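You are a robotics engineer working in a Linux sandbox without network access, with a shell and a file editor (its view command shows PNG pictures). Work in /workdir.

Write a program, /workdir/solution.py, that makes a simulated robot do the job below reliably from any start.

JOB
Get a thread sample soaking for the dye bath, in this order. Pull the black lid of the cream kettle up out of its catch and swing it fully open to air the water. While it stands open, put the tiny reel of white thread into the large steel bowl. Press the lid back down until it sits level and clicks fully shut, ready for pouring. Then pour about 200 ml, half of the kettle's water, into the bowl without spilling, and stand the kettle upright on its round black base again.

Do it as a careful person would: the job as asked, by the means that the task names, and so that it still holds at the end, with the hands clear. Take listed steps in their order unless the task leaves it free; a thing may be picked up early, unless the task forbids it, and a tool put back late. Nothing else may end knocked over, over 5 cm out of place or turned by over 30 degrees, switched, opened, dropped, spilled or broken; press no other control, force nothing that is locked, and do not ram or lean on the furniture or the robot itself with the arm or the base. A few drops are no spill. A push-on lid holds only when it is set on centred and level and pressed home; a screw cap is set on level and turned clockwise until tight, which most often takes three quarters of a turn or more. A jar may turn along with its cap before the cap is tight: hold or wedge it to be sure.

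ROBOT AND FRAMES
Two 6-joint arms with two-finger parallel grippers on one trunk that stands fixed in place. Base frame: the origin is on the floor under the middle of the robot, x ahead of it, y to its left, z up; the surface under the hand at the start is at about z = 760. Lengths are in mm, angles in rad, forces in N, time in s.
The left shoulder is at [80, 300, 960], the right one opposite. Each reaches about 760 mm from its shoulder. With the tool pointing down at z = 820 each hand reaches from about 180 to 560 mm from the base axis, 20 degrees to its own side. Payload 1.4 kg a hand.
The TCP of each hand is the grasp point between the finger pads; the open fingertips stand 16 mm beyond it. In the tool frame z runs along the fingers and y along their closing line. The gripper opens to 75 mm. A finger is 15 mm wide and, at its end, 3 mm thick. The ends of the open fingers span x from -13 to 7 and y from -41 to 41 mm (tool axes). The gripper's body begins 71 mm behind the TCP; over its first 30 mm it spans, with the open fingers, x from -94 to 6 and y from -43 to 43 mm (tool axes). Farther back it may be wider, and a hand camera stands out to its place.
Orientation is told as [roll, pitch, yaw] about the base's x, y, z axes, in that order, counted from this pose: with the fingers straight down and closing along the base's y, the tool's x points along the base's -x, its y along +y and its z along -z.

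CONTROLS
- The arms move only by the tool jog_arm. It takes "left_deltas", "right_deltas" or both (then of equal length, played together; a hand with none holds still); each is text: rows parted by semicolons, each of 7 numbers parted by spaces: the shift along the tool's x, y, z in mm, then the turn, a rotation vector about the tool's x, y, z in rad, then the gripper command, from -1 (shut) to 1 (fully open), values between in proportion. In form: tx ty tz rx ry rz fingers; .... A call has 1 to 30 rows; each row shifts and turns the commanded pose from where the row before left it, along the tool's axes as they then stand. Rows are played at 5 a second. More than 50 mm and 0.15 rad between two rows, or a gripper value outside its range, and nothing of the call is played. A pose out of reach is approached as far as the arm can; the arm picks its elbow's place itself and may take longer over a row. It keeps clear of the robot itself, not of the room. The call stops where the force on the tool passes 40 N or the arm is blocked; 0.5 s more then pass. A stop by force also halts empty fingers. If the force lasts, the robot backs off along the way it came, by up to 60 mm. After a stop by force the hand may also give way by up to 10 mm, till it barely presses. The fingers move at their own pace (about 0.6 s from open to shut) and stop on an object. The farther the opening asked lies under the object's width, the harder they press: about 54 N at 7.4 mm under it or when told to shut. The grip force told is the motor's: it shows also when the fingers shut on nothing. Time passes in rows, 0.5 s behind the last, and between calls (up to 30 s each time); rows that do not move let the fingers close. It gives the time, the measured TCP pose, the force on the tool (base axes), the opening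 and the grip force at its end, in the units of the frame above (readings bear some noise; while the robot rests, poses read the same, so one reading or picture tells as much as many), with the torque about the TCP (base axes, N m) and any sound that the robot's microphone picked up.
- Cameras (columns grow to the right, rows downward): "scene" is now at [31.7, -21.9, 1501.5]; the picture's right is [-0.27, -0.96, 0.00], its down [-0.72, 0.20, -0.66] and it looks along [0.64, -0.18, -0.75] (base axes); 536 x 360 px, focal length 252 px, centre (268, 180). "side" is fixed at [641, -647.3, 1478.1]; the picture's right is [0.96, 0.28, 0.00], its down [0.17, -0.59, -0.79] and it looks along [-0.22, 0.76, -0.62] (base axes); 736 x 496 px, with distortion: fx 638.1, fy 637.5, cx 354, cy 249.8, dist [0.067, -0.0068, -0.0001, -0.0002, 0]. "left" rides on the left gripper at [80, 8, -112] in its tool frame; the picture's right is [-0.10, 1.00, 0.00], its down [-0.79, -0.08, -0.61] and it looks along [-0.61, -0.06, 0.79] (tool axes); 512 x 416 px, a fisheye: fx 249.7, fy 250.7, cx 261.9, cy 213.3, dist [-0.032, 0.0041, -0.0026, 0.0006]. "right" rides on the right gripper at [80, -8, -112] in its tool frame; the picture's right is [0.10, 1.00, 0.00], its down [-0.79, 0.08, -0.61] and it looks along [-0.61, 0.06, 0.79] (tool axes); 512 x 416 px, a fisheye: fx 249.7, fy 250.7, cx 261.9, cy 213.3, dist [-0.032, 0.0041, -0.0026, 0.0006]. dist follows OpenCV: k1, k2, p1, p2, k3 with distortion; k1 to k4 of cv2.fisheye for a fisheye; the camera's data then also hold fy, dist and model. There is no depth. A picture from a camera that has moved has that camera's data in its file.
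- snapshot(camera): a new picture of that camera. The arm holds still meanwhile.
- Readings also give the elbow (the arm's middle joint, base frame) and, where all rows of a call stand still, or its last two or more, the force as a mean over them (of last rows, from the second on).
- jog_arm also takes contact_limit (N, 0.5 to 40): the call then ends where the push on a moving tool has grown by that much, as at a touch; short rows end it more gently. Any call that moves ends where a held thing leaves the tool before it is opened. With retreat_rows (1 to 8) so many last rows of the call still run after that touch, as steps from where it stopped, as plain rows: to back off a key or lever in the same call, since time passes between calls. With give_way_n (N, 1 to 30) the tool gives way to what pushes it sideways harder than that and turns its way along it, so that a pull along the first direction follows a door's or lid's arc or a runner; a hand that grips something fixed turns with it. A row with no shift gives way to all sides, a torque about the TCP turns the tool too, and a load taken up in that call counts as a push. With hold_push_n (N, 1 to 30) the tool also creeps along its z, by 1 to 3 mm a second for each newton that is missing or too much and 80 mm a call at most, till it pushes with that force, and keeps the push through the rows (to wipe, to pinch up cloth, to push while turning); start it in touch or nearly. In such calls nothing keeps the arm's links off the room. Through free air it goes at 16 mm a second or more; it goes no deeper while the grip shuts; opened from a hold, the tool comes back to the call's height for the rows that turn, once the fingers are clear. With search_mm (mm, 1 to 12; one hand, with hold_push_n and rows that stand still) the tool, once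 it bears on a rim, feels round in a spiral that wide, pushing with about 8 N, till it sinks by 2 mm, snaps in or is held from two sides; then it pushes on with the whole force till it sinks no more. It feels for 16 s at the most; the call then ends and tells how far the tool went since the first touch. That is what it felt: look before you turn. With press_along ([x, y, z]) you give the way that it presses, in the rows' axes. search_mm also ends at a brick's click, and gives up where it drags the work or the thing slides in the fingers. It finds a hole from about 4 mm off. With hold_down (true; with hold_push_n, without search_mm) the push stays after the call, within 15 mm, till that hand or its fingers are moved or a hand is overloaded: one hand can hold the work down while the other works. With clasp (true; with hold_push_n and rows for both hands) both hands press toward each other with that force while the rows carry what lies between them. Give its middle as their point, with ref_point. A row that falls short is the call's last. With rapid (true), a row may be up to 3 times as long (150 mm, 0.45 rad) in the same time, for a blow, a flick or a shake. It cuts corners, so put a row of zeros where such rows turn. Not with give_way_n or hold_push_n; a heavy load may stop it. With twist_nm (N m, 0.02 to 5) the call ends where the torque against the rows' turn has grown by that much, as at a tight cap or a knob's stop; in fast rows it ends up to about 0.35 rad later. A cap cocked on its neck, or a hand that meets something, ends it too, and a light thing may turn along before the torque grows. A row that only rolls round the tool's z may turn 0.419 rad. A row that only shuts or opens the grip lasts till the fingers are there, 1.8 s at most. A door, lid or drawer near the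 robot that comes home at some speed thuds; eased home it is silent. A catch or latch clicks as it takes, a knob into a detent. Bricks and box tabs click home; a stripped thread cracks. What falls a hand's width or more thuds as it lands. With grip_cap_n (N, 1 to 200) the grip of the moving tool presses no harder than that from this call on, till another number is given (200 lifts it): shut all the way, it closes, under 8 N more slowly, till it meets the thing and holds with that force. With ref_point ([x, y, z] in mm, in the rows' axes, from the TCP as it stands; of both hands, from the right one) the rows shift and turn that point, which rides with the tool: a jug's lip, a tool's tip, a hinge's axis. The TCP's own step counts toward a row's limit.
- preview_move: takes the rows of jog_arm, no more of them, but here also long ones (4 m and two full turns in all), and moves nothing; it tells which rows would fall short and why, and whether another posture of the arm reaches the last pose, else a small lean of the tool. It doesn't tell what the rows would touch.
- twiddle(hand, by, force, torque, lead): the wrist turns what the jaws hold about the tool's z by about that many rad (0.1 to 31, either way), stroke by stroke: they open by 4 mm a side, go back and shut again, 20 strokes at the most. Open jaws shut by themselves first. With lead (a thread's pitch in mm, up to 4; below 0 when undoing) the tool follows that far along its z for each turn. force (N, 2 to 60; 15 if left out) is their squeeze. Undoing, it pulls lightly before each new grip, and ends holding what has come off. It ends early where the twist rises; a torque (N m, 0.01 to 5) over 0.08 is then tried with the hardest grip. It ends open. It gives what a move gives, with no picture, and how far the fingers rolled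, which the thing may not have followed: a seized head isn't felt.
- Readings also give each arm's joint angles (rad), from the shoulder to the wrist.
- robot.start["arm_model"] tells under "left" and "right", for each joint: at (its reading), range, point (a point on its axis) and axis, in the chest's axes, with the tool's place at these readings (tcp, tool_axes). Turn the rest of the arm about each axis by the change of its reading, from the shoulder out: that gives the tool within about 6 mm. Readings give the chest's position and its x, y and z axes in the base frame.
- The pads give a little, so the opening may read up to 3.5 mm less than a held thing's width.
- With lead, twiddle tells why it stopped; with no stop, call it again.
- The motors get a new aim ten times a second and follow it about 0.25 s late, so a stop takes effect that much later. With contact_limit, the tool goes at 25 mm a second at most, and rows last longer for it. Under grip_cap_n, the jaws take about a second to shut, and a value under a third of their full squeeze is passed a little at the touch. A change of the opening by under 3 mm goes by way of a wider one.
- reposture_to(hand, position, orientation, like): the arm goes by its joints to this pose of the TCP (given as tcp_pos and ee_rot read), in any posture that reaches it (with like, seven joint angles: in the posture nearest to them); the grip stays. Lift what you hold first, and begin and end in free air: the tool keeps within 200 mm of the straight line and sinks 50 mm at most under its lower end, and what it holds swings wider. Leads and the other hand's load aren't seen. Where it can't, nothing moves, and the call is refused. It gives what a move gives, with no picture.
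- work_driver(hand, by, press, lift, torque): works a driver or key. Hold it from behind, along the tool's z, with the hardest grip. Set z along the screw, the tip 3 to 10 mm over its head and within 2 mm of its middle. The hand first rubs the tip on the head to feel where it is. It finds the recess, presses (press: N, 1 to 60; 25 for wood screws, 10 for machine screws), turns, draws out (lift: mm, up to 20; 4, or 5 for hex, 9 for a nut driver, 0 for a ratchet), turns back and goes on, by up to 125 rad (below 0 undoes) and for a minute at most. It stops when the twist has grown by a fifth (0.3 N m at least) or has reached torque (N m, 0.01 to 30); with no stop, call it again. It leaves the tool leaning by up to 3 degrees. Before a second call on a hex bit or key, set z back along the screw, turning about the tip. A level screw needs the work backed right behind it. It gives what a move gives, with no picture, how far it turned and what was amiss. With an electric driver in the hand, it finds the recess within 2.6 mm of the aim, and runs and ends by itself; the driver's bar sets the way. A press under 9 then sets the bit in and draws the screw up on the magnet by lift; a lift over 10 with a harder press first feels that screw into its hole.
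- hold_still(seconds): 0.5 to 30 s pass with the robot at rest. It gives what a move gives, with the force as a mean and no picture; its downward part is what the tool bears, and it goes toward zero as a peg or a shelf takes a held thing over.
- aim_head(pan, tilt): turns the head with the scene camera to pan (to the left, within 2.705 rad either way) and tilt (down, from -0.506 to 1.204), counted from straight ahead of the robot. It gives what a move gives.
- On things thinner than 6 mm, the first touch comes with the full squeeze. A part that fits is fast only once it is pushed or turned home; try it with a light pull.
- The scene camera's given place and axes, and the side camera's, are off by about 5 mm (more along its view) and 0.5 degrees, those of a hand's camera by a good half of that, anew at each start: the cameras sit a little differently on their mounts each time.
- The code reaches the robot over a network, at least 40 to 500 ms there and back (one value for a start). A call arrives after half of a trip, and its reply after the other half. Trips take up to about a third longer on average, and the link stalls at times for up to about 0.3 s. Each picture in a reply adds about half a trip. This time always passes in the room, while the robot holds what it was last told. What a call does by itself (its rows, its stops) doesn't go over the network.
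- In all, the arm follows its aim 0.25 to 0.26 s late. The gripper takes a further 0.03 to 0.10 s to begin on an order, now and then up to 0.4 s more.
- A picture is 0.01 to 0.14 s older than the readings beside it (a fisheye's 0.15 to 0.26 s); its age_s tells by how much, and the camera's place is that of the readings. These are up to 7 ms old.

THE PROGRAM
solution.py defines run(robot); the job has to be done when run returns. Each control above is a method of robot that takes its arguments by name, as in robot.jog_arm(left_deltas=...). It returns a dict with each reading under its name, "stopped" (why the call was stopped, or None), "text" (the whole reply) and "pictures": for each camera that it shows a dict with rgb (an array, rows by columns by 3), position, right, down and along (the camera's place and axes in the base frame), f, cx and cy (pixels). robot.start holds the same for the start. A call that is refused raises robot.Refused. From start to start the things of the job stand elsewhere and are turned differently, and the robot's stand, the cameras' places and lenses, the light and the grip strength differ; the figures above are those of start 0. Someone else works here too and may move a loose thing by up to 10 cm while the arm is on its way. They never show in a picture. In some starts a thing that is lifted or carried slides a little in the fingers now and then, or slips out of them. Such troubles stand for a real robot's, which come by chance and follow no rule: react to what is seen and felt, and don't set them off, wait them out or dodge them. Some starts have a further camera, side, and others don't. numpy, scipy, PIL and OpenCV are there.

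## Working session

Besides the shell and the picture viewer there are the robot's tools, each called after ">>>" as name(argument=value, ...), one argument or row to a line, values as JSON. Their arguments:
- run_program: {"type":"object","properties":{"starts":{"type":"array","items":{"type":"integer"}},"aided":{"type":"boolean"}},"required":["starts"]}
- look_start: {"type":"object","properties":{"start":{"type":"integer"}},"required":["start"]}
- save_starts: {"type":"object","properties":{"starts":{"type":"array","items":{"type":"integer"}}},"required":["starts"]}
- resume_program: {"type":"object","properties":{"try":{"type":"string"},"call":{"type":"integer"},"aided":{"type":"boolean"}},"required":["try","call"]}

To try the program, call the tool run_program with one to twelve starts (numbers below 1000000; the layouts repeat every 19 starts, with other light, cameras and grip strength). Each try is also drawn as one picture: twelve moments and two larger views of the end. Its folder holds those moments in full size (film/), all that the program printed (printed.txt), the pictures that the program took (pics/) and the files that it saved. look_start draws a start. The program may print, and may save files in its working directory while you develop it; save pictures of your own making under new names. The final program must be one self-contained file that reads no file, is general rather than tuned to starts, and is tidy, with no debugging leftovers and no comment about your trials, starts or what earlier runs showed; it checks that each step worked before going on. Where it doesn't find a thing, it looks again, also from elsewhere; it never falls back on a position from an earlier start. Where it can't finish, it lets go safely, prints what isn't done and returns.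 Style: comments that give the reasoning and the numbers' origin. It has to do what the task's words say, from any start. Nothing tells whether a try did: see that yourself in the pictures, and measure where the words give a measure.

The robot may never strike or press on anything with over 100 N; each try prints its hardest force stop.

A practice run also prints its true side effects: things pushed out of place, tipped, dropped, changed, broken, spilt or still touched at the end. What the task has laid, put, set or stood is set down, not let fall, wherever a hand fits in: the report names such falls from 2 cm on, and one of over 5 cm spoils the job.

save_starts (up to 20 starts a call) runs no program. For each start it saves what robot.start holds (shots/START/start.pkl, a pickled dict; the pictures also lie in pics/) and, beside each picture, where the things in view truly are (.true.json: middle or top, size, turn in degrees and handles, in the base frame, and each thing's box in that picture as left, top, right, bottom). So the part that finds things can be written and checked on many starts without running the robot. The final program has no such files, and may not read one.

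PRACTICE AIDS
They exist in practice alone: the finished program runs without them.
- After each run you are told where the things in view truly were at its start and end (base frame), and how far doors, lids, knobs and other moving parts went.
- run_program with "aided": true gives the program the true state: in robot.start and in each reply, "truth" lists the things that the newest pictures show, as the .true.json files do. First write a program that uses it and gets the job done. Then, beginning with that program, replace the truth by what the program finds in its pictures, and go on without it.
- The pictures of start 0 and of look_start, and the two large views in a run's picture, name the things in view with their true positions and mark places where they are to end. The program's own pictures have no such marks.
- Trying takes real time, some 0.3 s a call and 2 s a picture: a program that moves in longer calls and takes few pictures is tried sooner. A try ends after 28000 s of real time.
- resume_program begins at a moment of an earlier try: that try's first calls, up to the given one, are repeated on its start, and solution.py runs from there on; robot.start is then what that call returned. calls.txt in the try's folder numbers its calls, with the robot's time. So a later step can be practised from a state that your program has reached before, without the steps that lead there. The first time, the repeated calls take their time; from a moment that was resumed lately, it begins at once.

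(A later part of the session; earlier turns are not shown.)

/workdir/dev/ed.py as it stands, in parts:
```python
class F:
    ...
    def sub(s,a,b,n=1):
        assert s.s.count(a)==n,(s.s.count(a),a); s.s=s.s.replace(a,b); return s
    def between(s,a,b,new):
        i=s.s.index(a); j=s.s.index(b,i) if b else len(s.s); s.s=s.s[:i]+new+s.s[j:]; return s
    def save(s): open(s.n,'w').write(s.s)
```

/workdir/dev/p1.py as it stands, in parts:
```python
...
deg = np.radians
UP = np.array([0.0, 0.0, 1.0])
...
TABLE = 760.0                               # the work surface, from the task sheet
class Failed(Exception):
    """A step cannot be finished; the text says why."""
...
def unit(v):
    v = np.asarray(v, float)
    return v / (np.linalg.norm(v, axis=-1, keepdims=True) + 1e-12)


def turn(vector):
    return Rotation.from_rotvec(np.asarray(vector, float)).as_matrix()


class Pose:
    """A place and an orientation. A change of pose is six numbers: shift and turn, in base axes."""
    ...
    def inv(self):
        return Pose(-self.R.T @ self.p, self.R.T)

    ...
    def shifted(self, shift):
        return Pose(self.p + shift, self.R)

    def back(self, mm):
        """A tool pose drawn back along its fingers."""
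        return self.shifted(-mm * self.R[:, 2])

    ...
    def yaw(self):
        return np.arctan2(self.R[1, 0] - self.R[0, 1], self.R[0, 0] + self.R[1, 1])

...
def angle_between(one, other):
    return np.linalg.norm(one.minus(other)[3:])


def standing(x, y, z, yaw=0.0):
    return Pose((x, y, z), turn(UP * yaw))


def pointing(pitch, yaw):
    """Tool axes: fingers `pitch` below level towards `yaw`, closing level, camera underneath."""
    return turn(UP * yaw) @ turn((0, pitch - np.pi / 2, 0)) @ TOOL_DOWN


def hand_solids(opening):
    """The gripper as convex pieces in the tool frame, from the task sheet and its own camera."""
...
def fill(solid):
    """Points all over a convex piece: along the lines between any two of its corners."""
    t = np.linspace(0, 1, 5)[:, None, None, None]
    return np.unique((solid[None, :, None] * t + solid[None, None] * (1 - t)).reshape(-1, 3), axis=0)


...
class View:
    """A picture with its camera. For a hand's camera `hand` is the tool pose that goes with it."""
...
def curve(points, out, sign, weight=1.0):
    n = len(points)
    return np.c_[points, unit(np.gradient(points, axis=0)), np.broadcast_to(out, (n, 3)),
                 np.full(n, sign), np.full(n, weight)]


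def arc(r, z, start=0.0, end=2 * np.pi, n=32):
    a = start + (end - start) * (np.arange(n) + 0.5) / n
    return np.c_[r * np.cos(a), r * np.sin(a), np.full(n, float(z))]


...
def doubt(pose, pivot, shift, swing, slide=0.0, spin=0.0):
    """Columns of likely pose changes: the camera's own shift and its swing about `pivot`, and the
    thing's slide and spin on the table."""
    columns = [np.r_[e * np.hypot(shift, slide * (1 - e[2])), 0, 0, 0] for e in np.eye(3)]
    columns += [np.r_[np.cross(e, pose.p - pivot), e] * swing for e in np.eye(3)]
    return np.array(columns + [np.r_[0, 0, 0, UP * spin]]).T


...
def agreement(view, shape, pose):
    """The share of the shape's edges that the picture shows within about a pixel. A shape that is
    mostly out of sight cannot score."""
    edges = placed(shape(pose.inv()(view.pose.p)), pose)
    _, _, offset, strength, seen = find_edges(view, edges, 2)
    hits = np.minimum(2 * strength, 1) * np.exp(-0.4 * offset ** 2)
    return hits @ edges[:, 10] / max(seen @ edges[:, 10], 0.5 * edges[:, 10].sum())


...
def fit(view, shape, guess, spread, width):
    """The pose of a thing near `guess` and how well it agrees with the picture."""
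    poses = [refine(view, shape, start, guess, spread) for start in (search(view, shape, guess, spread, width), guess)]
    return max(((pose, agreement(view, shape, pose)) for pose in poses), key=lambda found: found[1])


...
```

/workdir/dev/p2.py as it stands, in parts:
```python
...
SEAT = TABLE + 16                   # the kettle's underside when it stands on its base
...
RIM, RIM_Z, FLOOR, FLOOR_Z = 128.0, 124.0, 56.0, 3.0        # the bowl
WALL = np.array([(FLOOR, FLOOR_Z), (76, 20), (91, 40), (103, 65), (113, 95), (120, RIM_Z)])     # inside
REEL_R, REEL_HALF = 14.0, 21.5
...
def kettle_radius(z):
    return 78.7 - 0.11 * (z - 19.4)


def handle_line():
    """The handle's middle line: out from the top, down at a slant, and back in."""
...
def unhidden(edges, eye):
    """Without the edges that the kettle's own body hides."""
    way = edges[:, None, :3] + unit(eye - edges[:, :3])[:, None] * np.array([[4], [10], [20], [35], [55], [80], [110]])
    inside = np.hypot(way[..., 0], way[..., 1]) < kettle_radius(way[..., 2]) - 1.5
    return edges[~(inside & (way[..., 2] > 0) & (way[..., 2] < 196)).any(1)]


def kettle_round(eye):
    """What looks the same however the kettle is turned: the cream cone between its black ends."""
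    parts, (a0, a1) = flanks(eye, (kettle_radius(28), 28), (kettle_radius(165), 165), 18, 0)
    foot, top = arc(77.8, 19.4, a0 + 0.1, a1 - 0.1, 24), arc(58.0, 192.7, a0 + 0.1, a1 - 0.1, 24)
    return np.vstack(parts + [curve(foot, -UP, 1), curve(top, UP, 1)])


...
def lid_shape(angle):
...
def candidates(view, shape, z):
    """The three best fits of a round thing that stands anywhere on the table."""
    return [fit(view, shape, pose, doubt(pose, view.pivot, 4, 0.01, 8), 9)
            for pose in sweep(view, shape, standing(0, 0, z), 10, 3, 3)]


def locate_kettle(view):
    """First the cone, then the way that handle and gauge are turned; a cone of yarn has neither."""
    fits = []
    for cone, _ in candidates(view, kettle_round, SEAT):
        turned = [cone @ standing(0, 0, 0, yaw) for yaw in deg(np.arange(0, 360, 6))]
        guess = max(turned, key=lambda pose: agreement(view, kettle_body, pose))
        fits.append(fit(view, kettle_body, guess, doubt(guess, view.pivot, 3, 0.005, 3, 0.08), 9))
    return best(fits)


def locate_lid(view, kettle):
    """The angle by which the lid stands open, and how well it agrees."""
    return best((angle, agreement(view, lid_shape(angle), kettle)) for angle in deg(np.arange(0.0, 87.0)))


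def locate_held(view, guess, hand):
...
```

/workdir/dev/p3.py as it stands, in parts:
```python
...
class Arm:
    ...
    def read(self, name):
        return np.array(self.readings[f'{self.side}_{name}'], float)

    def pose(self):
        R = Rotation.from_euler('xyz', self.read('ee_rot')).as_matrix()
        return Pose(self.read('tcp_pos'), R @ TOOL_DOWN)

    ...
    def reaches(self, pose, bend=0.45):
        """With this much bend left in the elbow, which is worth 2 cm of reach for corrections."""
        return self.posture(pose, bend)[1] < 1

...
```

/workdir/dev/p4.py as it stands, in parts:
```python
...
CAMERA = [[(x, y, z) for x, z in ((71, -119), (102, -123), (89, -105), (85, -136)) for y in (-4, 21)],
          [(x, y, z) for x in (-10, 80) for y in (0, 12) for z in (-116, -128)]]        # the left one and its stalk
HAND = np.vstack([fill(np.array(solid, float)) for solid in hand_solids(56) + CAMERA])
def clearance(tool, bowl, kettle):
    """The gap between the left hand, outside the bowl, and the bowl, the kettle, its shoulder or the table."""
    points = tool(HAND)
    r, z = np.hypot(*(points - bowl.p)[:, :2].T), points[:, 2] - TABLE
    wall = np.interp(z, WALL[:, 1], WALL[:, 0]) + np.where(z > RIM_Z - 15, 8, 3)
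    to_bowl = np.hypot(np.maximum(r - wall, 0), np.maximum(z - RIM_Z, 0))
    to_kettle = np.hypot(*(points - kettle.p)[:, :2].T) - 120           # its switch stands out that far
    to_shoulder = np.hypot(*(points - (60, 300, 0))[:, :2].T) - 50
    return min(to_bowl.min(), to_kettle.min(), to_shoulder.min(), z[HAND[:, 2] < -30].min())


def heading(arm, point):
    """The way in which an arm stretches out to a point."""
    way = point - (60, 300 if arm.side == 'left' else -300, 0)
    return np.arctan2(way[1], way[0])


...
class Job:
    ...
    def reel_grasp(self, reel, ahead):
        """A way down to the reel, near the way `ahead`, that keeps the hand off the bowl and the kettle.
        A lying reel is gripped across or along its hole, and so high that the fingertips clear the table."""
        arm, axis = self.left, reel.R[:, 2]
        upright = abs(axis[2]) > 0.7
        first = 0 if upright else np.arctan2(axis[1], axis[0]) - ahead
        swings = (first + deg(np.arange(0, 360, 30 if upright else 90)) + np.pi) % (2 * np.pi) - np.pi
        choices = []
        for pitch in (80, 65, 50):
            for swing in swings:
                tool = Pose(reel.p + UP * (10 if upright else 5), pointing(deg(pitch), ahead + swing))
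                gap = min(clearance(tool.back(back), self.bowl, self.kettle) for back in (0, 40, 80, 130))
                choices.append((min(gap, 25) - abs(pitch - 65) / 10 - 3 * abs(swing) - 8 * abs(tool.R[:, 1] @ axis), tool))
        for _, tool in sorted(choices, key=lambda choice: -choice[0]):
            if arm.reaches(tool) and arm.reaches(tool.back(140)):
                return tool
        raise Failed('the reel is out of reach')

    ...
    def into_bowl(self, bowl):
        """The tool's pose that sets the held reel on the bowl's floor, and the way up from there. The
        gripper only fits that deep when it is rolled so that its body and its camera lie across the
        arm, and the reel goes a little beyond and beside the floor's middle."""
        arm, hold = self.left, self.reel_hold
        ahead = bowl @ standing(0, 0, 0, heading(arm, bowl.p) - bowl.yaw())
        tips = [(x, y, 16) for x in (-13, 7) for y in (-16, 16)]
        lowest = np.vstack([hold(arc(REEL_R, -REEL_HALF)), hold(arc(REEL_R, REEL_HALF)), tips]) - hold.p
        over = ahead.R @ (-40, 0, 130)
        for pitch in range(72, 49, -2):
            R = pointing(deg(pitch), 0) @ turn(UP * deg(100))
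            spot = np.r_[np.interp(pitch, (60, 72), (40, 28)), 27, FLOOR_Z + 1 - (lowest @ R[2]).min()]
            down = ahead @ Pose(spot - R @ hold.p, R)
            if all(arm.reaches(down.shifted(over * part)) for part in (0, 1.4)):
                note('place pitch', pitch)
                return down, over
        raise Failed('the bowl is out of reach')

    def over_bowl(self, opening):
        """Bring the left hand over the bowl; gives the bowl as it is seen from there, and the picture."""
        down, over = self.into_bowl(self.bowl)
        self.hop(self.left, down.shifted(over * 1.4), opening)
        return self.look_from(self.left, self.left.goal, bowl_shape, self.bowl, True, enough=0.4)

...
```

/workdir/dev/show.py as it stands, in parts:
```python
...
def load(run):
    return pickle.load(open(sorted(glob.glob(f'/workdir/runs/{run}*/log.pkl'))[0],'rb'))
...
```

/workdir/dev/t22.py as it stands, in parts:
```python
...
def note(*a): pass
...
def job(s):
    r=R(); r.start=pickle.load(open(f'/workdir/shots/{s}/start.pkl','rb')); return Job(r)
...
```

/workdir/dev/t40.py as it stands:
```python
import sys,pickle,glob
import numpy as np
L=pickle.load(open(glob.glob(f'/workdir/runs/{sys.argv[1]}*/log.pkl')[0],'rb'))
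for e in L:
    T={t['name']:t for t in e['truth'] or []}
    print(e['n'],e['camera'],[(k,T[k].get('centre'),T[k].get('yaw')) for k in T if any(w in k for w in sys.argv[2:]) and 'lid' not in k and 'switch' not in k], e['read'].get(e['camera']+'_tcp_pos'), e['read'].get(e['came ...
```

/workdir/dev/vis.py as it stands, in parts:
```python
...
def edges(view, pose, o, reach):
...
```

View /tmp/a.png

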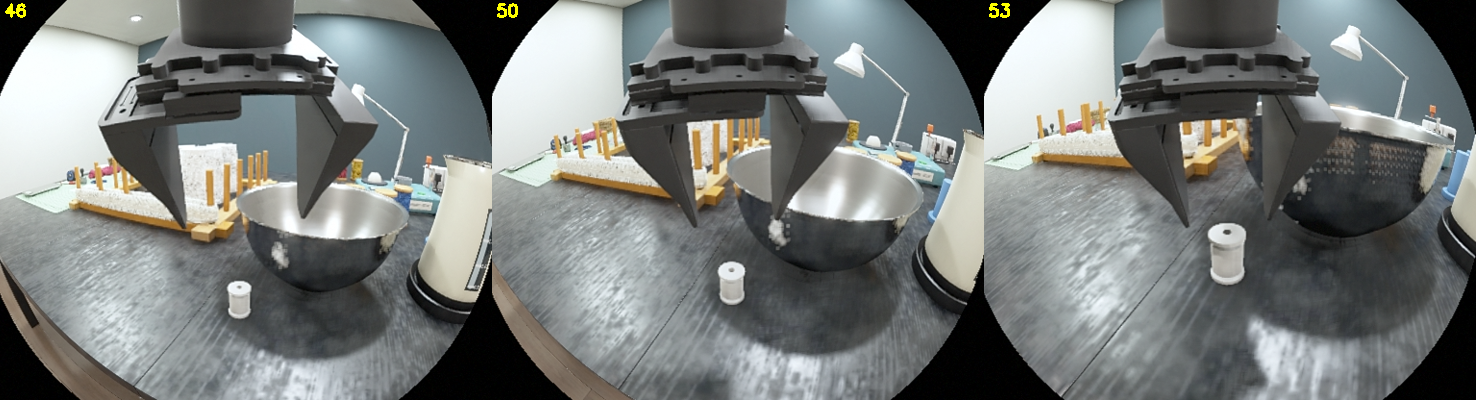

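```bash
cd /workdir/dev && cat t22.py; cat > t41.py <<'E'
import sys,pickle,glob
import numpy as np
rows=[]
for d in sorted(glob.glob('/workdir/runs/0[23]*'))+sorted(glob.glob('/workdir/runs/04*')):
    try: L=pickle.load(open(d+'/log.pkl','rb'))
    except Exception: continue
    for e in L:
        for f in e.get('fits',[]):
            if isinstance(f,dict) and f['name']=='bowl_shape' and e['camera']=='left' and e['read']['left_tcp_pos'][0]>430:
                rows.append((round(f['score'],2),d.split('/')[-1],e['n'],round(e['read']['left_opening']),round(e['read']['left_tcp_pos'][2])))
rows.sort(); print(len(rows)); print(*rows[:25],sep='\n')
E
python3 t41.py
```

```text
exec(open('p1.py').read()+open('p2.py').read()+open('p3.py').read()+open('p4.py').read())
import pickle,json,sys
np.set_printoptions(precision=2,suppress=True,linewidth=200)
def note(*a): pass
class R: pass
def job(s):
    r=R(); r.start=pickle.load(open(f'/workdir/shots/{s}/start.pkl','rb')); return Job(r)
def margin(arm,pose):
    q,miss=arm.posture(pose); lo,hi=np.array(arm.robot.start['arm_model'][arm.side]['range'])[JOINTS].T
    m=np.minimum(q[JOINTS]-lo,hi-q[JOINTS]); arm.readings[arm.side+'_joint angles']=q
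    return f'{m.min():.2f}j{m.argmin()}'+(f'!{miss:.0f}' if miss>1 else '')
if __name__=='__main__':
  for x in (510,560,610):
    for y in (-90,-140,-190):
        J=job(0); k=standing(x,y,SEAT,np.pi/2); o=[]
        for lid in (0,40,82):
            J.lid=deg(lid)
            o.append(' '.join(margin(J.right,J.at_knob(k,p,b)) for p,b in (((35,130),(30,55),(30,3),(30,113)) if lid!=40 else ((30,3),))))
        g=Pose(HANDLE, pointing(deg(15), deg(-90))); J=job(0)
        o.append(' '.join(margin(J.right,k@g.back(b)) for b in (120,45,-10)))
        print(x,y,' | '.join(o))
  J=job(0); J.lid=deg(82); print(J.right.posture(J.at_knob(standing(560,-190,SEAT,np.pi/2),30,113)))
204
(np.float64(0.35), '040_start12808', 68, 25, 937)
(np.float64(0.36), '022_start6', 94, 25, 990)
(np.float64(0.4), '021_start16', 66, 43, 942)
(np.float64(0.4), '040_start12808', 64, 25, 978)
(np.float64(0.41), '022_start6', 102, 25, 991)
(np.float64(0.41), '022_start6', 118, 25, 992)
(np.float64(0.41), '022_start6', 126, 25, 991)
(np.float64(0.44), '022_start6', 111, 25, 983)
(np.float64(0.46), '022_start6', 85, 25, 989)
(np.float64(0.47), '021_start16', 66, 43, 942)
(np.float64(0.47), '021_start17', 44, 25, 936)
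(np.float64(0.48), '021_start16', 66, 43, 942)
(np.float64(0.53), '022_start3', 100, 24, 928)
(np.float64(0.54), '022_start9', 46, 26, 915)
(np.float64(0.54), '040_start10606', 55, 24, 923)
(np.float64(0.56), '039_start0', 27, 0, 978)
(np.float64(0.57), '022_start8', 69, 25, 994)
(np.float64(0.58), '022_start8', 57, 25, 994)
(np.float64(0.58), '022_start8', 83, 25, 993)
(np.float64(0.58), '022_start8', 104, 25, 993)
(np.float64(0.58), '025_start35', 51, 25, 934)
(np.float64(0.59), '024_start12', 85, 26, 930)
(np.float64(0.59), '025_start36', 50, 25, 934)
(np.float64(0.59), '026_start4040', 47, 24, 923)
(np.float64(0.6), '022_start4', 58, 50, 961)
```

```bash
cd /workdir/dev && grep -v -E 'watch|hold|reel_shape|kettle_' ../runs/040_start10606/notes.txt | cut -c1-220 | sed -n 1,30p; python3 t40.py 040_start10606 bowl | cut -c1-150 | sed -n 8,24p; ./show.py 040_start10606 53 55 039_start0 27 022_start6 85 --full --H=380
```

```text
      fit #6 bowl_shape 0.91 [-13.3  -7.1   7.2] [ 0.  -0.4 -0. ]
#6 t=8 survey 0.94 0.91 <[564.9 -95.7 784.5] [-0.2  0.1 89.8]> <[601.7 187.9 767.2] [ 0.  -0.4 -0. ]>
#8 t=15 lid 1.00 0.73
#27 t=39 lid 81.00 0.54
      fit #31 bowl_shape 0.92 [-13.3  -7.1   7.2] [ 0.  -0.4 -0. ]
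#31 t=46 survey 0.92 0.92 <[564.7 -95.  785.2] [-0.2  0.1 89.3]> <[601.7 187.9 767.2] [ 0.  -0.4 -0. ]>
#35 t=55 reel? [441. 169. 790.] 0.86 <[427.  165.7 786.1] [-0.4 -1.1 -1.3]>
#48 t=72 place pitch 72
      fit #52 bowl_shape 0.66 [-1.9  3.9  1.4] [-0.9 -2.2 -1.3]
#52 t=78 place pitch 72
      fit #55 bowl_shape 0.54 [-1.  -0.   0.8] [ 0.2 -0.5  0.2]
#55 t=81 place pitch 72
#59 t=86 down [left [625.5 208.2 797.4] err [-0.3 -0.1  0.8] [0.  0.1 0.1] lag [ 2.4 -0.4 -2.5] [ 0.3 -0.1  0.1] F [-8.2  1.8  0.9] op 24.1]
#61 t=90 place pitch 72
      fit #64 bowl_shape 0.71 [-1.9  1.6  2.2] [-0.6 -2.6 -1.2]
#64 t=92 floor 17.80
      fit #68 bowl_shape 0.88 [-12.7  -6.    7.1] [ 0.  -0.4 -0. ]
#68 t=100 survey 0.92 0.88 <[564.6 -95.  785.3] [-0.2  0.1 89.3]> <[602.3 189.  767.1] [ 0.  -0.4 -0. ]>
#71 t=106 lid 82.00 0.67
   !! 81 122.1 None ['heard: click']
#82 t=123 click True 0
#88 t=130 lid 1.00 0.73
      fit #92 bowl_shape 0.88 [-12.7  -6.    7.1] [ 0.  -0.5  0. ]
#92 t=136 survey 0.94 0.88 <[564.8 -94.9 785.4] [-0.2  0.1 89.1]> <[602.3 189.  767.1] [ 0.  -0.5  0. ]>
      fit #95 bowl_shape 0.79 [-0.7 -3.4  3.1] [ 0.1 -0.6  0.2]
#95 t=144 levelled 0.79 <[574.4 -92.9 776. ] [ 0.3  0.6 90.8]> <[601.9 188.1 760. ] [-0.4 -0.2  1.9]>
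#112 t=161 plan 0.45 15.00 0.00
      fit #114 bowl_shape 0.73 [-1.7  1.8  0.4] [-0.1 -0.1  0. ]
      fit #116 bowl_shape 0.72 [-1.9  2.3  0.5] [-0.1 -0.1  0. ]
      fit #118 bowl_shape 0.74 [-1.8  2.4  0.5] [-0.1 -0.1  0. ]
33 scene [('dye bowl', [593.0, 196.0, 822.0], 94.0)] None None
35 left [('dye bowl', [593.0, 196.0, 822.0], 94.0)] [348.9, 200.5, 935.2] [-0.007, -0.616, -0.334]
39 left [('dye bowl', [593.0, 196.0, 822.0], 94.0)] [338.0, 148.5, 901.9] [0.007, -0.695, 0.19]
41 left [('dye bowl', [593.0, 196.0, 822.0], 94.0)] [390.6, 161.1, 835.7] [0.014, -0.7, 0.192]
52 left [('dye bowl', [593.0, 197.0, 822.0], 92.0)] [575.1, 214.3, 980.5] [0.318, 0.049, -1.944]
55 left [('dye bowl', [593.0, 197.0, 822.0], 92.0)] [582.9, 218.9, 922.7] [0.346, 0.056, -1.936]
64 left [('dye bowl', [593.0, 197.0, 822.0], 92.0)] [577.6, 216.3, 979.1] [0.326, 0.056, -1.943]
68 scene [('dye bowl', [593.0, 197.0, 822.0], 92.0)] None None
71 right [('dye bowl', [593.0, 197.0, 822.0], 92.0)] [444.3, -149.9, 1102.7] [0.942, -0.642, -0.862]
73 right [('dye bowl', [593.0, 197.0, 822.0], 92.0)] [469.8, -220.8, 1071.4] [1.367, -0.099, -1.002]
76 right [('dye bowl', [593.0, 197.0, 822.0], 92.0)] [522.6, -187.9, 1051.6] [1.381, -0.105, -1.063]
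78 right [('dye bowl', [593.0, 197.0, 822.0], 92.0)] [554.9, -171.7, 1046.5] [1.372, -0.119, -1.101]
88 right [('dye bowl', [593.0, 197.0, 822.0], 92.0)] [454.4, -146.8, 1096.4] [0.907, -0.674, -0.815]
92 scene [('dye bowl', [593.0, 197.0, 822.0], 92.0)] None None
95 left [('dye bowl', [593.0, 197.0, 822.0], 92.0)] [362.8, 199.0, 1023.5] [0.015, -1.241, -0.576]
97 right [('dye bowl', [593.0, 197.0, 822.0], 92.0)] [459.8, -219.5, 904.4] [-0.03, -1.295, 0.044]
100 right [('dye bowl', [593.0, 197.0, 822.0], 92.0)] [524.9, -215.3, 878.9] [-0.192, -1.286, 0.201]Traceback (most recent call last):
  File "/workdir/dev/./show.py", line 20, in <module>
    e=L[int(a)]; v=logview(e)
      ~^^^^^^^^
KeyError: 53
```

```bash
cd /workdir/dev && ./show.py 040_start10606 52 55 039_start0 27 022_start6 85 --full --H=330; cat > t42.py <<'E'
exec(open('t22.py').read().split("if __name__")[0])
def signed(tool,bowl):
    points = tool(HAND)
    r, z = np.hypot(*(points - bowl.p)[:, :2].T), points[:, 2] - TABLE
    wall = np.interp(z, WALL[:, 1], WALL[:, 0]) + np.where(z > RIM_Z - 15, 8, 3)
    out=np.c_[r-wall,z-RIM_Z]
    d=np.where(out.max(1)>0,np.hypot(*np.maximum(out,0).T),out.max(1))
    return d.min(), z[HAND[:,2]<-30].min()
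bowl=standing(0,0,TABLE)
for d in (140,147,160,170,185,200):
    print('d',d)
    for pitch in (80,65,50,42,35,30):
        row=[]
        for swing in range(0,181,15):
            tool=Pose((-d,0,TABLE+REEL_HALF+10),pointing(deg(pitch),deg(swing)))
            g=[signed(tool.back(b),bowl) for b in (0,20,40,80,130)]
            row.append(min(x[0] for x in g))
        print(' ',pitch,np.round(row).astype(int),'table',round(g[0][1]))
E
python3 t42.py
```

```text
d 140
  80 [-29 -32 -36 -36 -34 -30 -28 -32 -32 -28 -18 -14  -9] table 69
  65 [-16 -19 -25 -26 -28 -28 -26 -32 -37 -37 -35 -35 -35] table 63
  50 [ -7  -7 -13 -16 -20 -24 -27 -32 -40 -46 -43 -69 -69] table 55
  42 [  4   1  -5 -14 -15 -21 -24 -31 -43 -49 -49 -68 -87] table 36
  35 [ 11   6  -2  -6 -13 -17 -25 -32 -41 -54 -56 -66 -88] table 18
  30 [ 18  12   6  -5 -11 -16 -24 -31 -42 -58 -59 -63 -83] table 5
d 147
  80 [-29 -29 -32 -31 -31 -25 -22 -26 -27 -22 -15 -10  -5] table 69
  65 [-14 -16 -19 -22 -23 -23 -23 -27 -33 -33 -35 -35 -35] table 63
  50 [  0  -4  -8 -13 -16 -18 -20 -26 -38 -40 -40 -68 -69] table 55
  42 [  6   4  -5  -8 -15 -15 -20 -27 -38 -47 -47 -66 -87] table 36
  35 [ 17  11   5  -5 -10 -15 -18 -26 -37 -51 -52 -64 -88] table 18
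  30 [ 23  19   7  -1  -5 -14 -17 -24 -37 -54 -58 -62 -84] table 5
d 160
  80 [-26 -27 -29 -29 -27 -16 -14 -16 -17 -15 -10  -5  -5] table 69
  65 [-10 -10 -16 -16 -16 -15 -13 -17 -24 -25 -35 -35 -35] table 63
  50 [  4   1  -4  -7 -11 -12 -13 -16 -29 -36 -37 -65 -69] table 55
  42 [ 15  11   4  -5  -5 -12 -14 -17 -30 -41 -41 -65 -86] table 36
  35 [ 25  21  10   5  -5  -8 -13 -17 -29 -45 -46 -63 -88] table 18
  30 [ 33  29  18   7  -1  -5 -13 -17 -29 -48 -53 -61 -87] table 5
d 170
  80 [-25 -25 -27 -27 -20 -13  -8 -12 -13 -10  -5  -5  -5] table 69
  65 [ -6 -10 -10 -14 -13 -10  -8 -12 -17 -19 -32 -35 -35] table 63
  50 [  9   6   1  -4  -7  -7  -8 -12 -23 -30 -33 -63 -68] table 55
  42 [ 21  17   8   4  -3  -5  -6 -13 -22 -36 -36 -63 -82] table 36
  35 [ 34  29  19   9   4  -4  -6 -11 -23 -40 -44 -63 -88] table 18
  30 [ 42  37  26  15   7   0  -5 -11 -21 -41 -49 -60 -88] table 5
d 185
  80 [-18 -24 -25 -24 -14   0   4   1  -1   1  -5  -5  -5] table 69
  65 [ -5  -5 -10 -10  -9   0   5  -1  -9  -9 -26 -35 -35] table 63
  50 [ 19  14   9   1   1   2   4   0 -13 -21 -28 -57 -65] table 55
  42 [ 34  29  19  12   7   6   4  -1 -14 -28 -30 -61 -74] table 36
  35 [ 47  41  30  22  14   9   6  -1 -14 -30 -38 -60 -83] table 18
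  30 [ 57  51  39  29  19  12   8   0 -13 -34 -42 -58 -87] table 5
d 200
  80 [ -8 -15 -17 -15  -2  14  19  14  12  13  -5  -5  -5] table 69
  65 [  8   1  -5  -5   1  15  20  12   0  -3 -17 -32 -35] table 63
  50 [ 33  27  17  12  13  17  19  13  -3 -13 -21 -50 -61] table 55
  42 [ 48  42  31  24  21  20  19  13  -5 -17 -22 -58 -73] table 36
  35 [ 62  55  43  34  28  23  21  13  -6 -23 -31 -57 -83] table 18
  30 [ 71  64  52  41  33  26  23  14  -3 -28 -36 -56 -83] table 5
```

View /tmp/a.png

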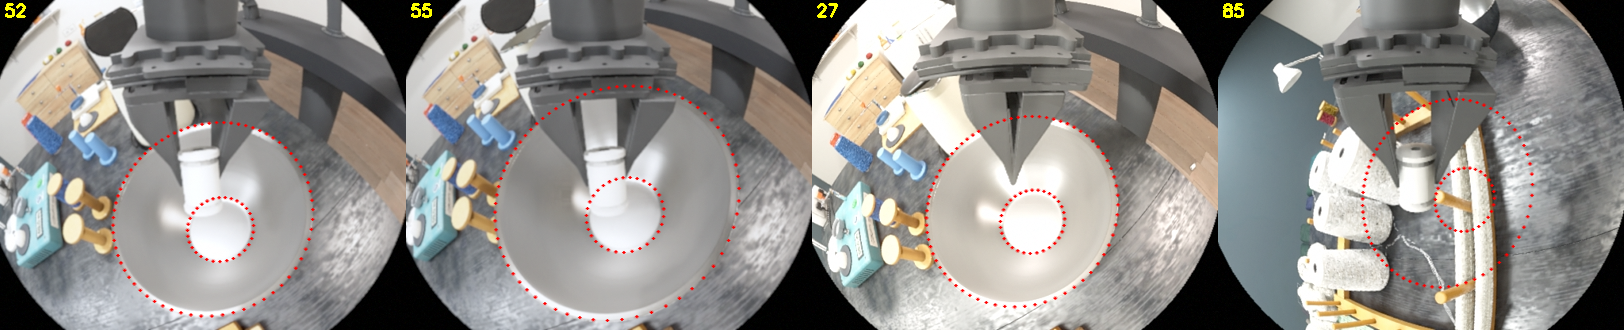

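```bash
cd /workdir/dev && cat > t43.py <<'E'
exec(open('t22.py').read().split("if __name__")[0])
J=job(0); arm=J.left
H43=np.vstack([fill(np.array(s,float)) for s in hand_solids(43)+CAMERA])
def inside(tool,bowl):
    p=bowl.inv()(tool(H43)); p=p[H43[:,2]<-5]; r,z=np.hypot(p[:,0],p[:,1]),p[:,2]
    prof=np.vstack([np.linspace(a,b,8) for a,b in zip(np.vstack([[0,FLOOR_Z],WALL]),np.vstack([WALL,[RIM,RIM_Z]]))])
    d=np.hypot(r[:,None]-prof[:,0],z[:,None]-prof[:,1]).min(1)
    out=(z<RIM_Z)&(r>np.interp(z,WALL[:,1],WALL[:,0]))
    return np.where(out,-d,d).min()
hold=Pose((0,0,31.5),pointing(deg(65),0)).inv()@Pose((0,0,21.5))
tips = [(x, y, 16) for x in (-13, 7) for y in (-16, 16)]
lowest = np.vstack([hold(arc(REEL_R, -REEL_HALF)), hold(arc(REEL_R, REEL_HALF)), tips]) - hold.p
for pitch in (72,66,60,55,50,45,40):
    R = pointing(deg(pitch), 0) @ turn(UP * deg(100))
    o=[]
    for sx,up in ((20,0),(28,0),(40,0),(50,0),(20,12),(28,12),(40,12),(50,12)):
        spot = np.r_[sx, 27, up+FLOOR_Z + 1 - (lowest @ R[2]).min()]
        o.append(inside(Pose(spot-R@hold.p,R),Pose()))
    print(pitch,np.round(o))
for bend in (0.45,0.15):
  print('bend',bend)
  for y in (0,50,100,150,200,250):
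    row=[]
    for x in range(600,781,20):
        bowl=standing(x,y,TABLE); ahead = bowl @ standing(0, 0, 0, heading(arm, bowl.p)); over = ahead.R @ (-40, 0, 130); got=0
        for pitch in range(72,39,-2):
            R = pointing(deg(pitch), 0) @ turn(UP * deg(100))
            spot = np.r_[np.interp(pitch, (60, 72), (40, 28)), 27, FLOOR_Z + 1 - (lowest @ R[2]).min()]
            down = ahead @ Pose(spot - R @ hold.p, R)
            if all(arm.reaches(down.shifted(over * part),bend) for part in (0, 1.4)): got=pitch;break
        row.append(got)
    print(y,row)
E
python3 t43.py
```

```text
72 [14. 19. 18. 12. 18. 23. 21. 15.]
66 [ 8. 13. 17. 16. 12. 18. 24. 19.]
60 [ 1.  7. 13. 13.  5. 11. 19. 23.]
55 [-5.  2.  9. 10. -3.  5. 14. 19.]
50 [-11.  -5.   4.   5.  -8.  -1.   8.  13.]
45 [-18. -12.  -6.  -1. -13.  -7.   2.   8.]
40 [-41. -33. -22. -13. -24. -17.  -9.  -4.]
bend 0.45
0 [60, 54, 50, 44, 0, 0, 0, 0, 0, 0]
50 [66, 62, 56, 50, 46, 0, 0, 0, 0, 0]
100 [72, 68, 62, 56, 50, 44, 0, 0, 0, 0]
150 [72, 70, 66, 60, 54, 48, 42, 0, 0, 0]
200 [72, 72, 68, 62, 56, 52, 46, 0, 0, 0]
250 [72, 72, 70, 64, 58, 54, 48, 40, 0, 0]
bend 0.15
0 [62, 56, 52, 46, 40, 0, 0, 0, 0, 0]
50 [70, 64, 58, 52, 48, 42, 0, 0, 0, 0]
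100 [72, 70, 64, 58, 52, 46, 40, 0, 0, 0]
150 [72, 72, 68, 62, 56, 50, 44, 0, 0, 0]
200 [72, 72, 70, 66, 58, 54, 48, 42, 0, 0]
250 [72, 72, 72, 68, 60, 56, 50, 44, 0, 0]
```

```bash
cd /workdir/dev && cat > t44.py <<'E'
import sys,pickle,glob
import numpy as np
for d in sorted(glob.glob('/workdir/runs/0[234]*')):
    try: L=pickle.load(open(d+'/log.pkl','rb'))
    except Exception: continue
    B=[(e['n'],t['centre']) for e in L for t in (e.get('truth') or []) if t['name']=='dye bowl']
    S=[(e['n'],t['centre']) for e in L for t in (e.get('truth') or []) if ('spool' in t['name'] or 'thread' in t['name']) and t['centre'][0]<560 and t['centre'][2]<790]
    if not B: continue
    mv=np.linalg.norm(np.subtract(B[-1][1],B[0][1]))
    r=[]
    for n,c in S:
        if not r or np.linalg.norm(np.subtract(c,r[-1][1]))>15: r.append((n,c))
    if mv>0.5 or len(r)>1: print(d.split('/')[-1],B[0][1],round(mv),[(n,c[:2],round(np.hypot(*np.subtract(c,B[0][1])[:2]))) for n,c in r][:3])
print({t['name'] for e in L for t in e['truth']})
E
python3 t44.py
```

```text
020_start0 [580.0, 120.0, 822.0] 0 [(6, [393.0, 220.0], 212), (34, [353.0, 145.0], 228)]
021_start5 [514.0, 181.0, 822.0] 0 [(6, [373.0, 356.0], 225), (51, [549.0, 195.0], 38)]
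022_start7 [637.0, 129.0, 822.0] 0 [(6, [454.0, 37.0], 205), (41, [396.0, -11.0], 279)]
023_start8 [630.0, 120.0, 822.0] 0 [(6, [418.0, 323.0], 294), (36, [411.0, 414.0], 367)]
024_start11 [580.0, 120.0, 822.0] 0 [(6, [405.0, 132.0], 175), (36, [366.0, 179.0], 222)]
024_start14 [630.0, 170.0, 822.0] 0 [(6, [439.0, 192.0], 192), (39, [448.0, 126.0], 187)]
024_start6 [603.0, 82.0, 822.0] 0 [(6, [413.0, 156.0], 204), (36, [360.0, 159.0], 255)]
025_start15 [561.0, 171.0, 822.0] 0 [(6, [342.0, 359.0], 289), (43, [407.0, 286.0], 192)]
025_start20 [667.0, 194.0, 822.0] 0 [(6, [449.0, 92.0], 241), (36, [448.0, 162.0], 221)]
025_start24 [514.0, 181.0, 822.0] 0 [(6, [373.0, 356.0], 225), (54, [534.0, 174.0], 21)]
025_start36 [520.0, 107.0, 822.0] 0 [(6, [352.0, 285.0], 245), (59, [546.0, 104.0], 26)]
026_start36 [520.0, 107.0, 822.0] 0 [(6, [352.0, 285.0], 245), (55, [536.0, 102.0], 17)]
034_start17 [520.0, 107.0, 822.0] 74 [(6, [352.0, 285.0], 245)]
037_start17 [520.0, 107.0, 822.0] 19 [(6, [352.0, 285.0], 245)]
038_start1 [667.0, 194.0, 822.0] 2 [(6, [449.0, 92.0], 241)]
038_start17 [520.0, 107.0, 822.0] 35 [(6, [352.0, 285.0], 245)]
039_start0 [580.0, 120.0, 822.0] 0 [(6, [393.0, 220.0], 212), (27, [-350.0, 400.0], 971)]
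039_start7 [637.0, 129.0, 822.0] 0 [(6, [454.0, 37.0], 205), (58, [391.0, 74.0], 252)]
040_start10606 [593.0, 196.0, 822.0] 1 [(6, [416.0, 174.0], 178)]
040_start12808 [645.0, 112.0, 822.0] 47 [(6, [461.0, 237.0], 222), (38, [520.0, 199.0], 152)]
040_start5101 [580.0, 120.0, 822.0] 0 [(6, [412.0, 257.0], 217), (42, [408.0, 199.0], 189)]
040_start9505 [514.0, 181.0, 822.0] 0 [(6, [373.0, 356.0], 225), (58, [540.0, 185.0], 26)]
{'kettle lid', 'ball winder crank', 'ball winder core', 'kettle plug', 'taut yarn hank', 'full spool', 'dye bowl', 'kettle base cord', 'kettle switch', 'thread spool', 'small yarn cone', 'ball winder chuck', 'kettle base', 'empty spool', 'kettle'}
```

```bash
cd /workdir/dev && cp p2.py p2_v3.py && cp p4.py p4_v5.py && cat ed.py && python3 - <<'E'
from ed import F
f=F('p2.py')
f.between('def kettle_body(eye):','def lid_shape(angle):','''def kettle_marks(eye):
    """What tells how the kettle is turned: the black handle and the black frame of the gauge."""
    line = handle_line()
    aside = unit(np.cross(np.gradient(line, axis=0), line - eye))
    parts = [curve(line + s * 10.8 * aside, s * aside, -1) for s in (-1, 1)]
    z = np.linspace(43, 140, 8)
    for s, end in ((-1, 37.6), (1, 145.6)):
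        a = 1.35 + s * 0.17 * (kettle_radius(z) / 69) ** 0.19
        parts.append(curve(np.c_[kettle_radius(z) * np.cos(a), kettle_radius(z) * np.sin(a), z], (-s, 0, 0), -1))
        parts.append(curve(arc(kettle_radius(end), end, 1.23, 1.47, 3), s * UP, -1))
    return unhidden(np.vstack(parts), eye)


def kettle_body(eye):
    """The kettle without its lid. The spout bulges out of the cone's upper rim."""
    cone = kettle_round(eye)
    return np.vstack([unhidden(cone[(cone[:, 2] < 190) | (cone[:, 0] < 36)], eye), kettle_marks(eye)])


''')
f.save()
E
sed -n 50,80p p2.py
```

```text
class F:
    def __init__(s,n): s.n=n; s.s=open(n).read()
    def sub(s,a,b,n=1):
        assert s.s.count(a)==n,(s.s.count(a),a); s.s=s.s.replace(a,b); return s
    def between(s,a,b,new):
        i=s.s.index(a); j=s.s.index(b,i) if b else len(s.s); s.s=s.s[:i]+new+s.s[j:]; return s
    def save(s): open(s.n,'w').write(s.s)
    foot, top = arc(77.8, 19.4, a0 + 0.1, a1 - 0.1, 24), arc(58.0, 192.7, a0 + 0.1, a1 - 0.1, 24)
    return np.vstack(parts + [curve(foot, -UP, 1), curve(top, UP, 1)])


def kettle_marks(eye):
    """What tells how the kettle is turned: the black handle and the black frame of the gauge."""
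    line = handle_line()
    aside = unit(np.cross(np.gradient(line, axis=0), line - eye))
    parts = [curve(line + s * 10.8 * aside, s * aside, -1) for s in (-1, 1)]
    z = np.linspace(43, 140, 8)
    for s, end in ((-1, 37.6), (1, 145.6)):
        a = 1.35 + s * 0.17 * (kettle_radius(z) / 69) ** 0.19
        parts.append(curve(np.c_[kettle_radius(z) * np.cos(a), kettle_radius(z) * np.sin(a), z], (-s, 0, 0), -1))
        parts.append(curve(arc(kettle_radius(end), end, 1.23, 1.47, 3), s * UP, -1))
    return unhidden(np.vstack(parts), eye)


def kettle_body(eye):
    """The kettle without its lid. The spout bulges out of the cone's upper rim."""
    cone = kettle_round(eye)
    return np.vstack([unhidden(cone[(cone[:, 2] < 190) | (cone[:, 0] < 36)], eye), kettle_marks(eye)])


def lid_shape(angle):
    def shape(eye):
        lid = lid_pose(angle)
        near = lid.inv()(eye)
        plate, knob = silhouette(near, LID_SOLID, 40, 0, 0.5), silhouette(near, KNOB_SOLID, 16, -1)
        return unhidden(placed(np.vstack([plate, knob]), lid), eye)
    return shape
```

```bash
cd /workdir/dev && cat > t45.py <<'E'
exec(open('p1.py').read()+open('p2.py').read())
import pickle,glob,time,sys
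np.set_printoptions(precision=1,suppress=True,linewidth=200)
KP = standing(560, -140, 776, np.pi / 2).inv()(np.array([[560, -265, 889], [561, -143, 975], [560, -127, 998], [560, -202, 975], [463, -195, 798], [459, -198, 802], [497, -176, 798.]]))
def marked(view, pose):
    return (agreement(view, kettle_marks, pose) - 0.35) * len(kettle_marks(pose.inv()(view.pose.p)))
out=[]
for d in sorted(glob.glob('/workdir/runs/040*'))+sorted(glob.glob('/workdir/runs/02[456]*'))+sorted(glob.glob('/workdir/runs/03[78]*')):
    try: L=pickle.load(open(d+'/log.pkl','rb'))
    except Exception: continue
    seen=set()
    for e in L:
        if e['camera']!='scene' or not e['fits']: continue
        T={t['name']:t for t in e['truth']}
        if 'kettle' not in T or 'kettle base' not in T: continue
        h=np.subtract(T['kettle base']['centre'],T['kettle']['handles'][0]); yaw=np.degrees(np.arctan2(h[1],h[0]))
        key=(round(yaw),tuple(T['kettle lid']['centre']))
        if key in seen: continue
        seen.add(key)
        view=View(e['cam'])
        cones=[f for f in e['fits'] if f['name']=='kettle_round']
        res=[]
        for f in cones:
            cone=Pose(*f['pose']); real=np.linalg.norm(cone.p[:2]-T['kettle base']['centre'][:2])<40
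            ys=np.arange(0,360,3); t0=time.time()
            m=np.array([marked(view,cone@standing(0,0,0,deg(y))) for y in ys]); t1=time.time()-t0
            c=[]
            for k in range(3):
                i=m.argmax(); g=cone@standing(0,0,0,deg(ys[i])); mi=m[i]; m[np.abs((ys-ys[i]+180)%360-180)<15]=-99
                p,s=fit(view,kettle_body,g,doubt(g,view.pivot,3,.005,3,.08),9)
                c.append((round(float((np.degrees(p.yaw())-yaw+180)%360-180)),round(float(mi),1),round(float(marked(view,p)),1),round(float(s),2)))
            res.append((bool(real),c))
        print(d.split('/')[-1],e['n'],round(yaw),res,flush=True)
print(t1)
E
timeout 560 python3 t45.py > t45.out; cut -c1-230 t45.out | grep -E '^040|^03' ; wc -l t45.out
```

```text
040_start8404 6 90 [(True, [(0, 30.5, 35.6, 0.89), (-105, 15.9, 17.1, 0.78), (149, 10.1, 10.4, 0.73)]), (False, [(176, 9.3, 9.2, 0.66), (56, 9.0, 12.9, 0.65), (22, 8.8, 9.4, 0.62)])]
040_start8404 28 99 [(True, [(-3, 28.4, 34.5, 0.88), (-111, 19.6, 20.6, 0.77), (61, 11.6, 15.5, 0.83)]), (False, [(170, 9.7, 9.7, 0.66), (100, 7.7, 8.1, 0.68), (-40, 7.5, 10.5, 0.6)])]
040_start8404 86 97 [(True, [(1, 28.2, 34.5, 0.89), (-108, 15.4, 16.7, 0.76), (115, 12.0, 11.5, 0.78)]), (False, [(170, 9.4, 9.8, 0.65), (102, 8.1, 8.1, 0.68), (-58, 7.8, 9.2, 0.63)])]
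040_start8404 111 105 [(True, [(-1, 23.9, 32.0, 0.88), (-113, 14.7, 17.9, 0.73), (56, 11.1, 12.2, 0.8)]), (False, [(-59, 9.5, 8.5, 0.61), (161, 9.4, 9.4, 0.66), (-34, 8.7, 13.2, 0.62)])]
040_start8404 120 106 [(True, [(-1, 14.5, 29.1, 0.82), (-112, 14.2, 15.5, 0.7), (133, 11.3, 11.5, 0.72)]), (False, [(161, 10.1, 9.5, 0.64), (-67, 8.1, 9.4, 0.63), (-35, 8.0, 11.8, 0.62)])]
5 t45.outTraceback (most recent call last):
  File "/workdir/dev/t45.py", line 16, in <module>
    h=np.subtract(T['kettle base']['centre'],T['kettle']['handles'][0]); yaw=np.degrees(np.arctan2(h[1],h[0]))
                  ~~~~~~~~~~~~~~~~^^^^^^^^^^
KeyError: 'centre'
```

```bash
cd /workdir/dev && sed -i "s/if 'kettle' not in T or 'kettle base' not in T: continue/if 'kettle' not in T or 'kettle lid' not in T or 'centre' not in T['kettle lid']: continue\n        T['kettle base']={'centre':list(np.add(T['kettle']['handles'][0],2*125\/126*np.subtract(T['kettle lid']['pivot'],T['kettle']['handles'][0])))}/" t45.py && timeout 570 python3 t45.py > t45.out; wc -l t45.out; python3 - <<'E'
import ast
rows=[]
for l in open('/workdir/dev/t45.out'):
    if '[' not in l: print(l); continue
    a,b=l.split('[',1); r=ast.literal_eval('['+b)
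    real=[c for t,c in r if t]; fake=[x for t,c in r if not t for x in c]
    if not real: print('none',a); continue
    c=real[0]; right=[x for x in c if abs(x[0])<8]; wrong=[x for x in c if abs(x[0])>=8]
    rows.append((max([x[2] for x in right] or [-1]),max([x[2] for x in wrong] or [-1]),max([x[2] for x in fake] or [-1]),[abs(x[0])<8 for x in c].index(True) if right else None,a, max([x[3] for x in right] or [-1])))
rows.sort(key=lambda r:r[0]); print(*rows[:14],sep='\n'); print('max wrong',sorted(r[1] for r in rows)[-5:],'fake',sorted(r[2] for r in rows)[-5:],'rank',[r[3] for r in rows if r[3]!=0])
E
```

```text
100 t45.out
0.3883857727050781

(19.9, 13.0, -1, 0, '038_start1 72 70 ', 0.72)
(26.7, 7.7, -1, 0, '026_start1003 126 88 ', 0.71)
(29.1, 15.5, 11.8, 0, '040_start8404 120 105 ', 0.82)
(31.3, 10.6, -1, 0, '040_start11707 6 90 ', 0.87)
(31.3, 16.5, -1, 0, '040_start11707 28 91 ', 0.83)
(31.4, 8.4, -1, 0, '040_start11707 151 77 ', 0.84)
(32.0, 17.9, 13.2, 0, '040_start8404 111 104 ', 0.88)
(32.3, 17.1, -1, 0, '040_start11707 92 93 ', 0.88)
(32.5, 15.4, -1, 0, '025_start36 24 91 ', 0.84)
(32.8, 16.8, -1, 0, '024_start11 6 90 ', 0.89)
(33.1, 15.6, 9.9, 0, '025_start36 6 90 ', 0.88)
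(33.2, 13.6, -1, 0, '026_start2011 105 89 ', 0.91)
(33.4, 14.4, -1, 0, '025_start18 26 93 ', 0.89)
(33.4, 15.4, 6.6, 0, '026_start3027 84 98 ', 0.91)
max wrong [19.3, 19.3, 19.6, 20.6, 21.2] fake [12.9, 13.1, 13.2, 13.9, 14.5] rank []
```

```bash
cd /workdir/dev && python3 - <<'E'
from ed import F
f=F('p2.py')
f.between('def locate_kettle(view):','def locate_lid','''def locate_kettle(view):
    """First the cone, then the way that handle and gauge are turned; a cone of yarn has neither. Their
    edges are counted, less the third that chance gives: a mean would favour a pose that hides them."""
    def marks(pose):
        return (agreement(view, kettle_marks, pose) - 0.35) * len(kettle_marks(pose.inv()(view.pose.p)))

    fits = []
    for cone, _ in candidates(view, kettle_round, SEAT):
        turned = sorted((cone @ standing(0, 0, 0, yaw) for yaw in deg(np.arange(0, 360, 3))), key=marks, reverse=True)
        rival = next(pose for pose in turned if angle_between(pose, turned[0]) > deg(15))
        fits += [fit(view, kettle_body, pose, doubt(pose, view.pivot, 3, 0.005, 3, 0.08), 9) for pose in (turned[0], rival)]
    return max(fits, key=lambda found: marks(found[0]))


''')
f.sub("    return hits @ edges[:, 10] / max(seen","    return hits @ edges[:, 10] / max(seen",0)
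f.save()
f=F('p4.py')
f.sub('''    """The gap between the left hand, outside the bowl, and the bowl, the kettle, its shoulder or the table."""''',
'''    """The gap (below 0: the overlap) between the left hand, outside the bowl, and the bowl, the kettle,
    its own shoulder or the table."""''')
f.sub('''    to_bowl = np.hypot(np.maximum(r - wall, 0), np.maximum(z - RIM_Z, 0))
''','''    beyond = np.array([r - wall, z - RIM_Z])
    to_bowl = np.hypot(*np.maximum(beyond, 0)) + np.minimum(beyond.max(0), 0)
''')
f.sub('''        A lying reel is gripped across or along its hole, and so high that the fingertips clear the table."""''',
'''        Close by the bowl only a flat hand fits under the rim. A lying reel is gripped across or along its
        hole, and so high that the fingertips clear the table."""''')
f.sub("np.arange(0, 360, 30 if upright else 90)","np.arange(0, 360, 15 if upright else 90)")
f.sub("for pitch in (80, 65, 50):","for pitch in (80, 65, 50, 42, 35):")
f.between('        for pitch in range(72, 49, -2):',"        raise Failed('the bowl is out of reach')",'''        for pitch in range(72, 43, -2):
            R = pointing(deg(pitch), 0) @ turn(UP * deg(100))
            beyond, above = np.interp(pitch, (50, 60, 72), (50, 40, 28)), np.interp(pitch, (46, 56), (14, 1))
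            spot = np.r_[beyond, 27, FLOOR_Z + above - (lowest @ R[2]).min()]
            down = ahead @ Pose(spot - R @ hold.p, R)
            if all(arm.reaches(down.shifted(over * part), 0.45 if pitch > 56 else 0.2) for part in (0, 1.4)):
                note('place pitch', pitch)
                return down, over
''')
f.sub('''arm, and the reel goes a little beyond and beside the floor's middle."""''','''arm, and the reel goes a little beyond and beside the floor's middle. At the very end of the arm's
        reach the hand comes in flat, and the rim stops it a finger's width short of the floor."""''')
f.sub("self.left.goal, bowl_shape, self.bowl, True, enough=0.4)","self.left.goal, bowl_shape, self.bowl, True, enough=0.5)")
f.save()
E
cat > t46.py <<'E'
exec(open('t22.py').read().split("if __name__")[0])
import time
J=job(0); arm=J.left
J.park=None
for b,k in (((645,112),(610,-140)),((514,181),(510,-90)),((520,107),(510,-140)),((603,82),(560,-190)),((667,194),(610,-90))):
  J.bowl=standing(*b,TABLE); J.kettle=standing(*k,SEAT,np.pi/2)
  for d in (147,175):
    o=[]
    for a in range(90,251,20):
        p=J.bowl.p+d*np.r_[np.cos(deg(a)),np.sin(deg(a)),0]+UP*REEL_HALF
        if np.hypot(*(p[:2]-k))<125: o.append('-');continue
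        reel=Pose(p); t0=time.time()
        try:
            t=J.reel_grasp(reel,heading(arm,p))
            gap=min(clearance(t.back(x),J.bowl,J.kettle) for x in (0,20,40,80,130))
            z=t.R[:,2]; o.append(f'{gap:.0f}/{np.degrees(np.arcsin(-z[2])):.0f}/{np.degrees(np.arctan2(z[1],z[0])):.0f}')
        except Failed as e: o.append('X')
    print(b,d,' '.join(f'{x:>11}' for x in o),f'{time.time()-t0:.1f}s')
E
python3 t46.py
```

```text
(645, 112) 147    6/35/-64   15/35/-65   15/35/-54   17/35/-29    15/35/-5     15/35/4    17/35/30  -13/35/-17           - 0.2s
(645, 112) 175   18/35/-61   24/42/-63   25/42/-52   25/42/-28    25/42/-6     24/42/2    25/42/28   -5/35/-49           - 0.2s
(514, 181) 147    4/42/-71   12/35/-57   15/35/-46   14/35/-23    14/35/-2     15/35/5    17/35/29     6/35/27  -24/35/-32 0.2s
(514, 181) 175   18/35/-53   25/42/-68   24/42/-42   25/42/-36    18/35/13     24/42/2    25/42/26     7/35/-7           - 0.3s
(520, 107) 147    6/35/-66   16/35/-68   14/35/-42   15/35/-35   16/35/-13    17/35/10    13/35/21  -10/35/-10           - 0.2s
(520, 107) 175   22/42/-77   25/42/-64   25/42/-55   25/42/-34   25/42/-14     25/42/7    25/42/33    0/35/-28           - 0.1s
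(603, 82) 147    6/35/-67   17/35/-69   14/35/-43   15/35/-34   17/35/-11    15/35/14    15/35/25     -5/42/9  -30/35/-36 0.2s
(603, 82) 175   18/35/-65   25/42/-66   25/42/-56   25/42/-33   25/42/-12    25/42/11    24/42/22   -2/35/-39           - 0.1s
(667, 194) 147   -5/35/-41   12/35/-57   15/35/-44   15/35/-34   17/35/-10    15/35/14    15/35/24     0/35/22   -25/42/-9 0.2s
(667, 194) 175    9/35/-39   20/42/-54   24/42/-42   25/42/-32   25/42/-10    25/42/13    24/42/22   -1/35/-26           - 0.2s
```

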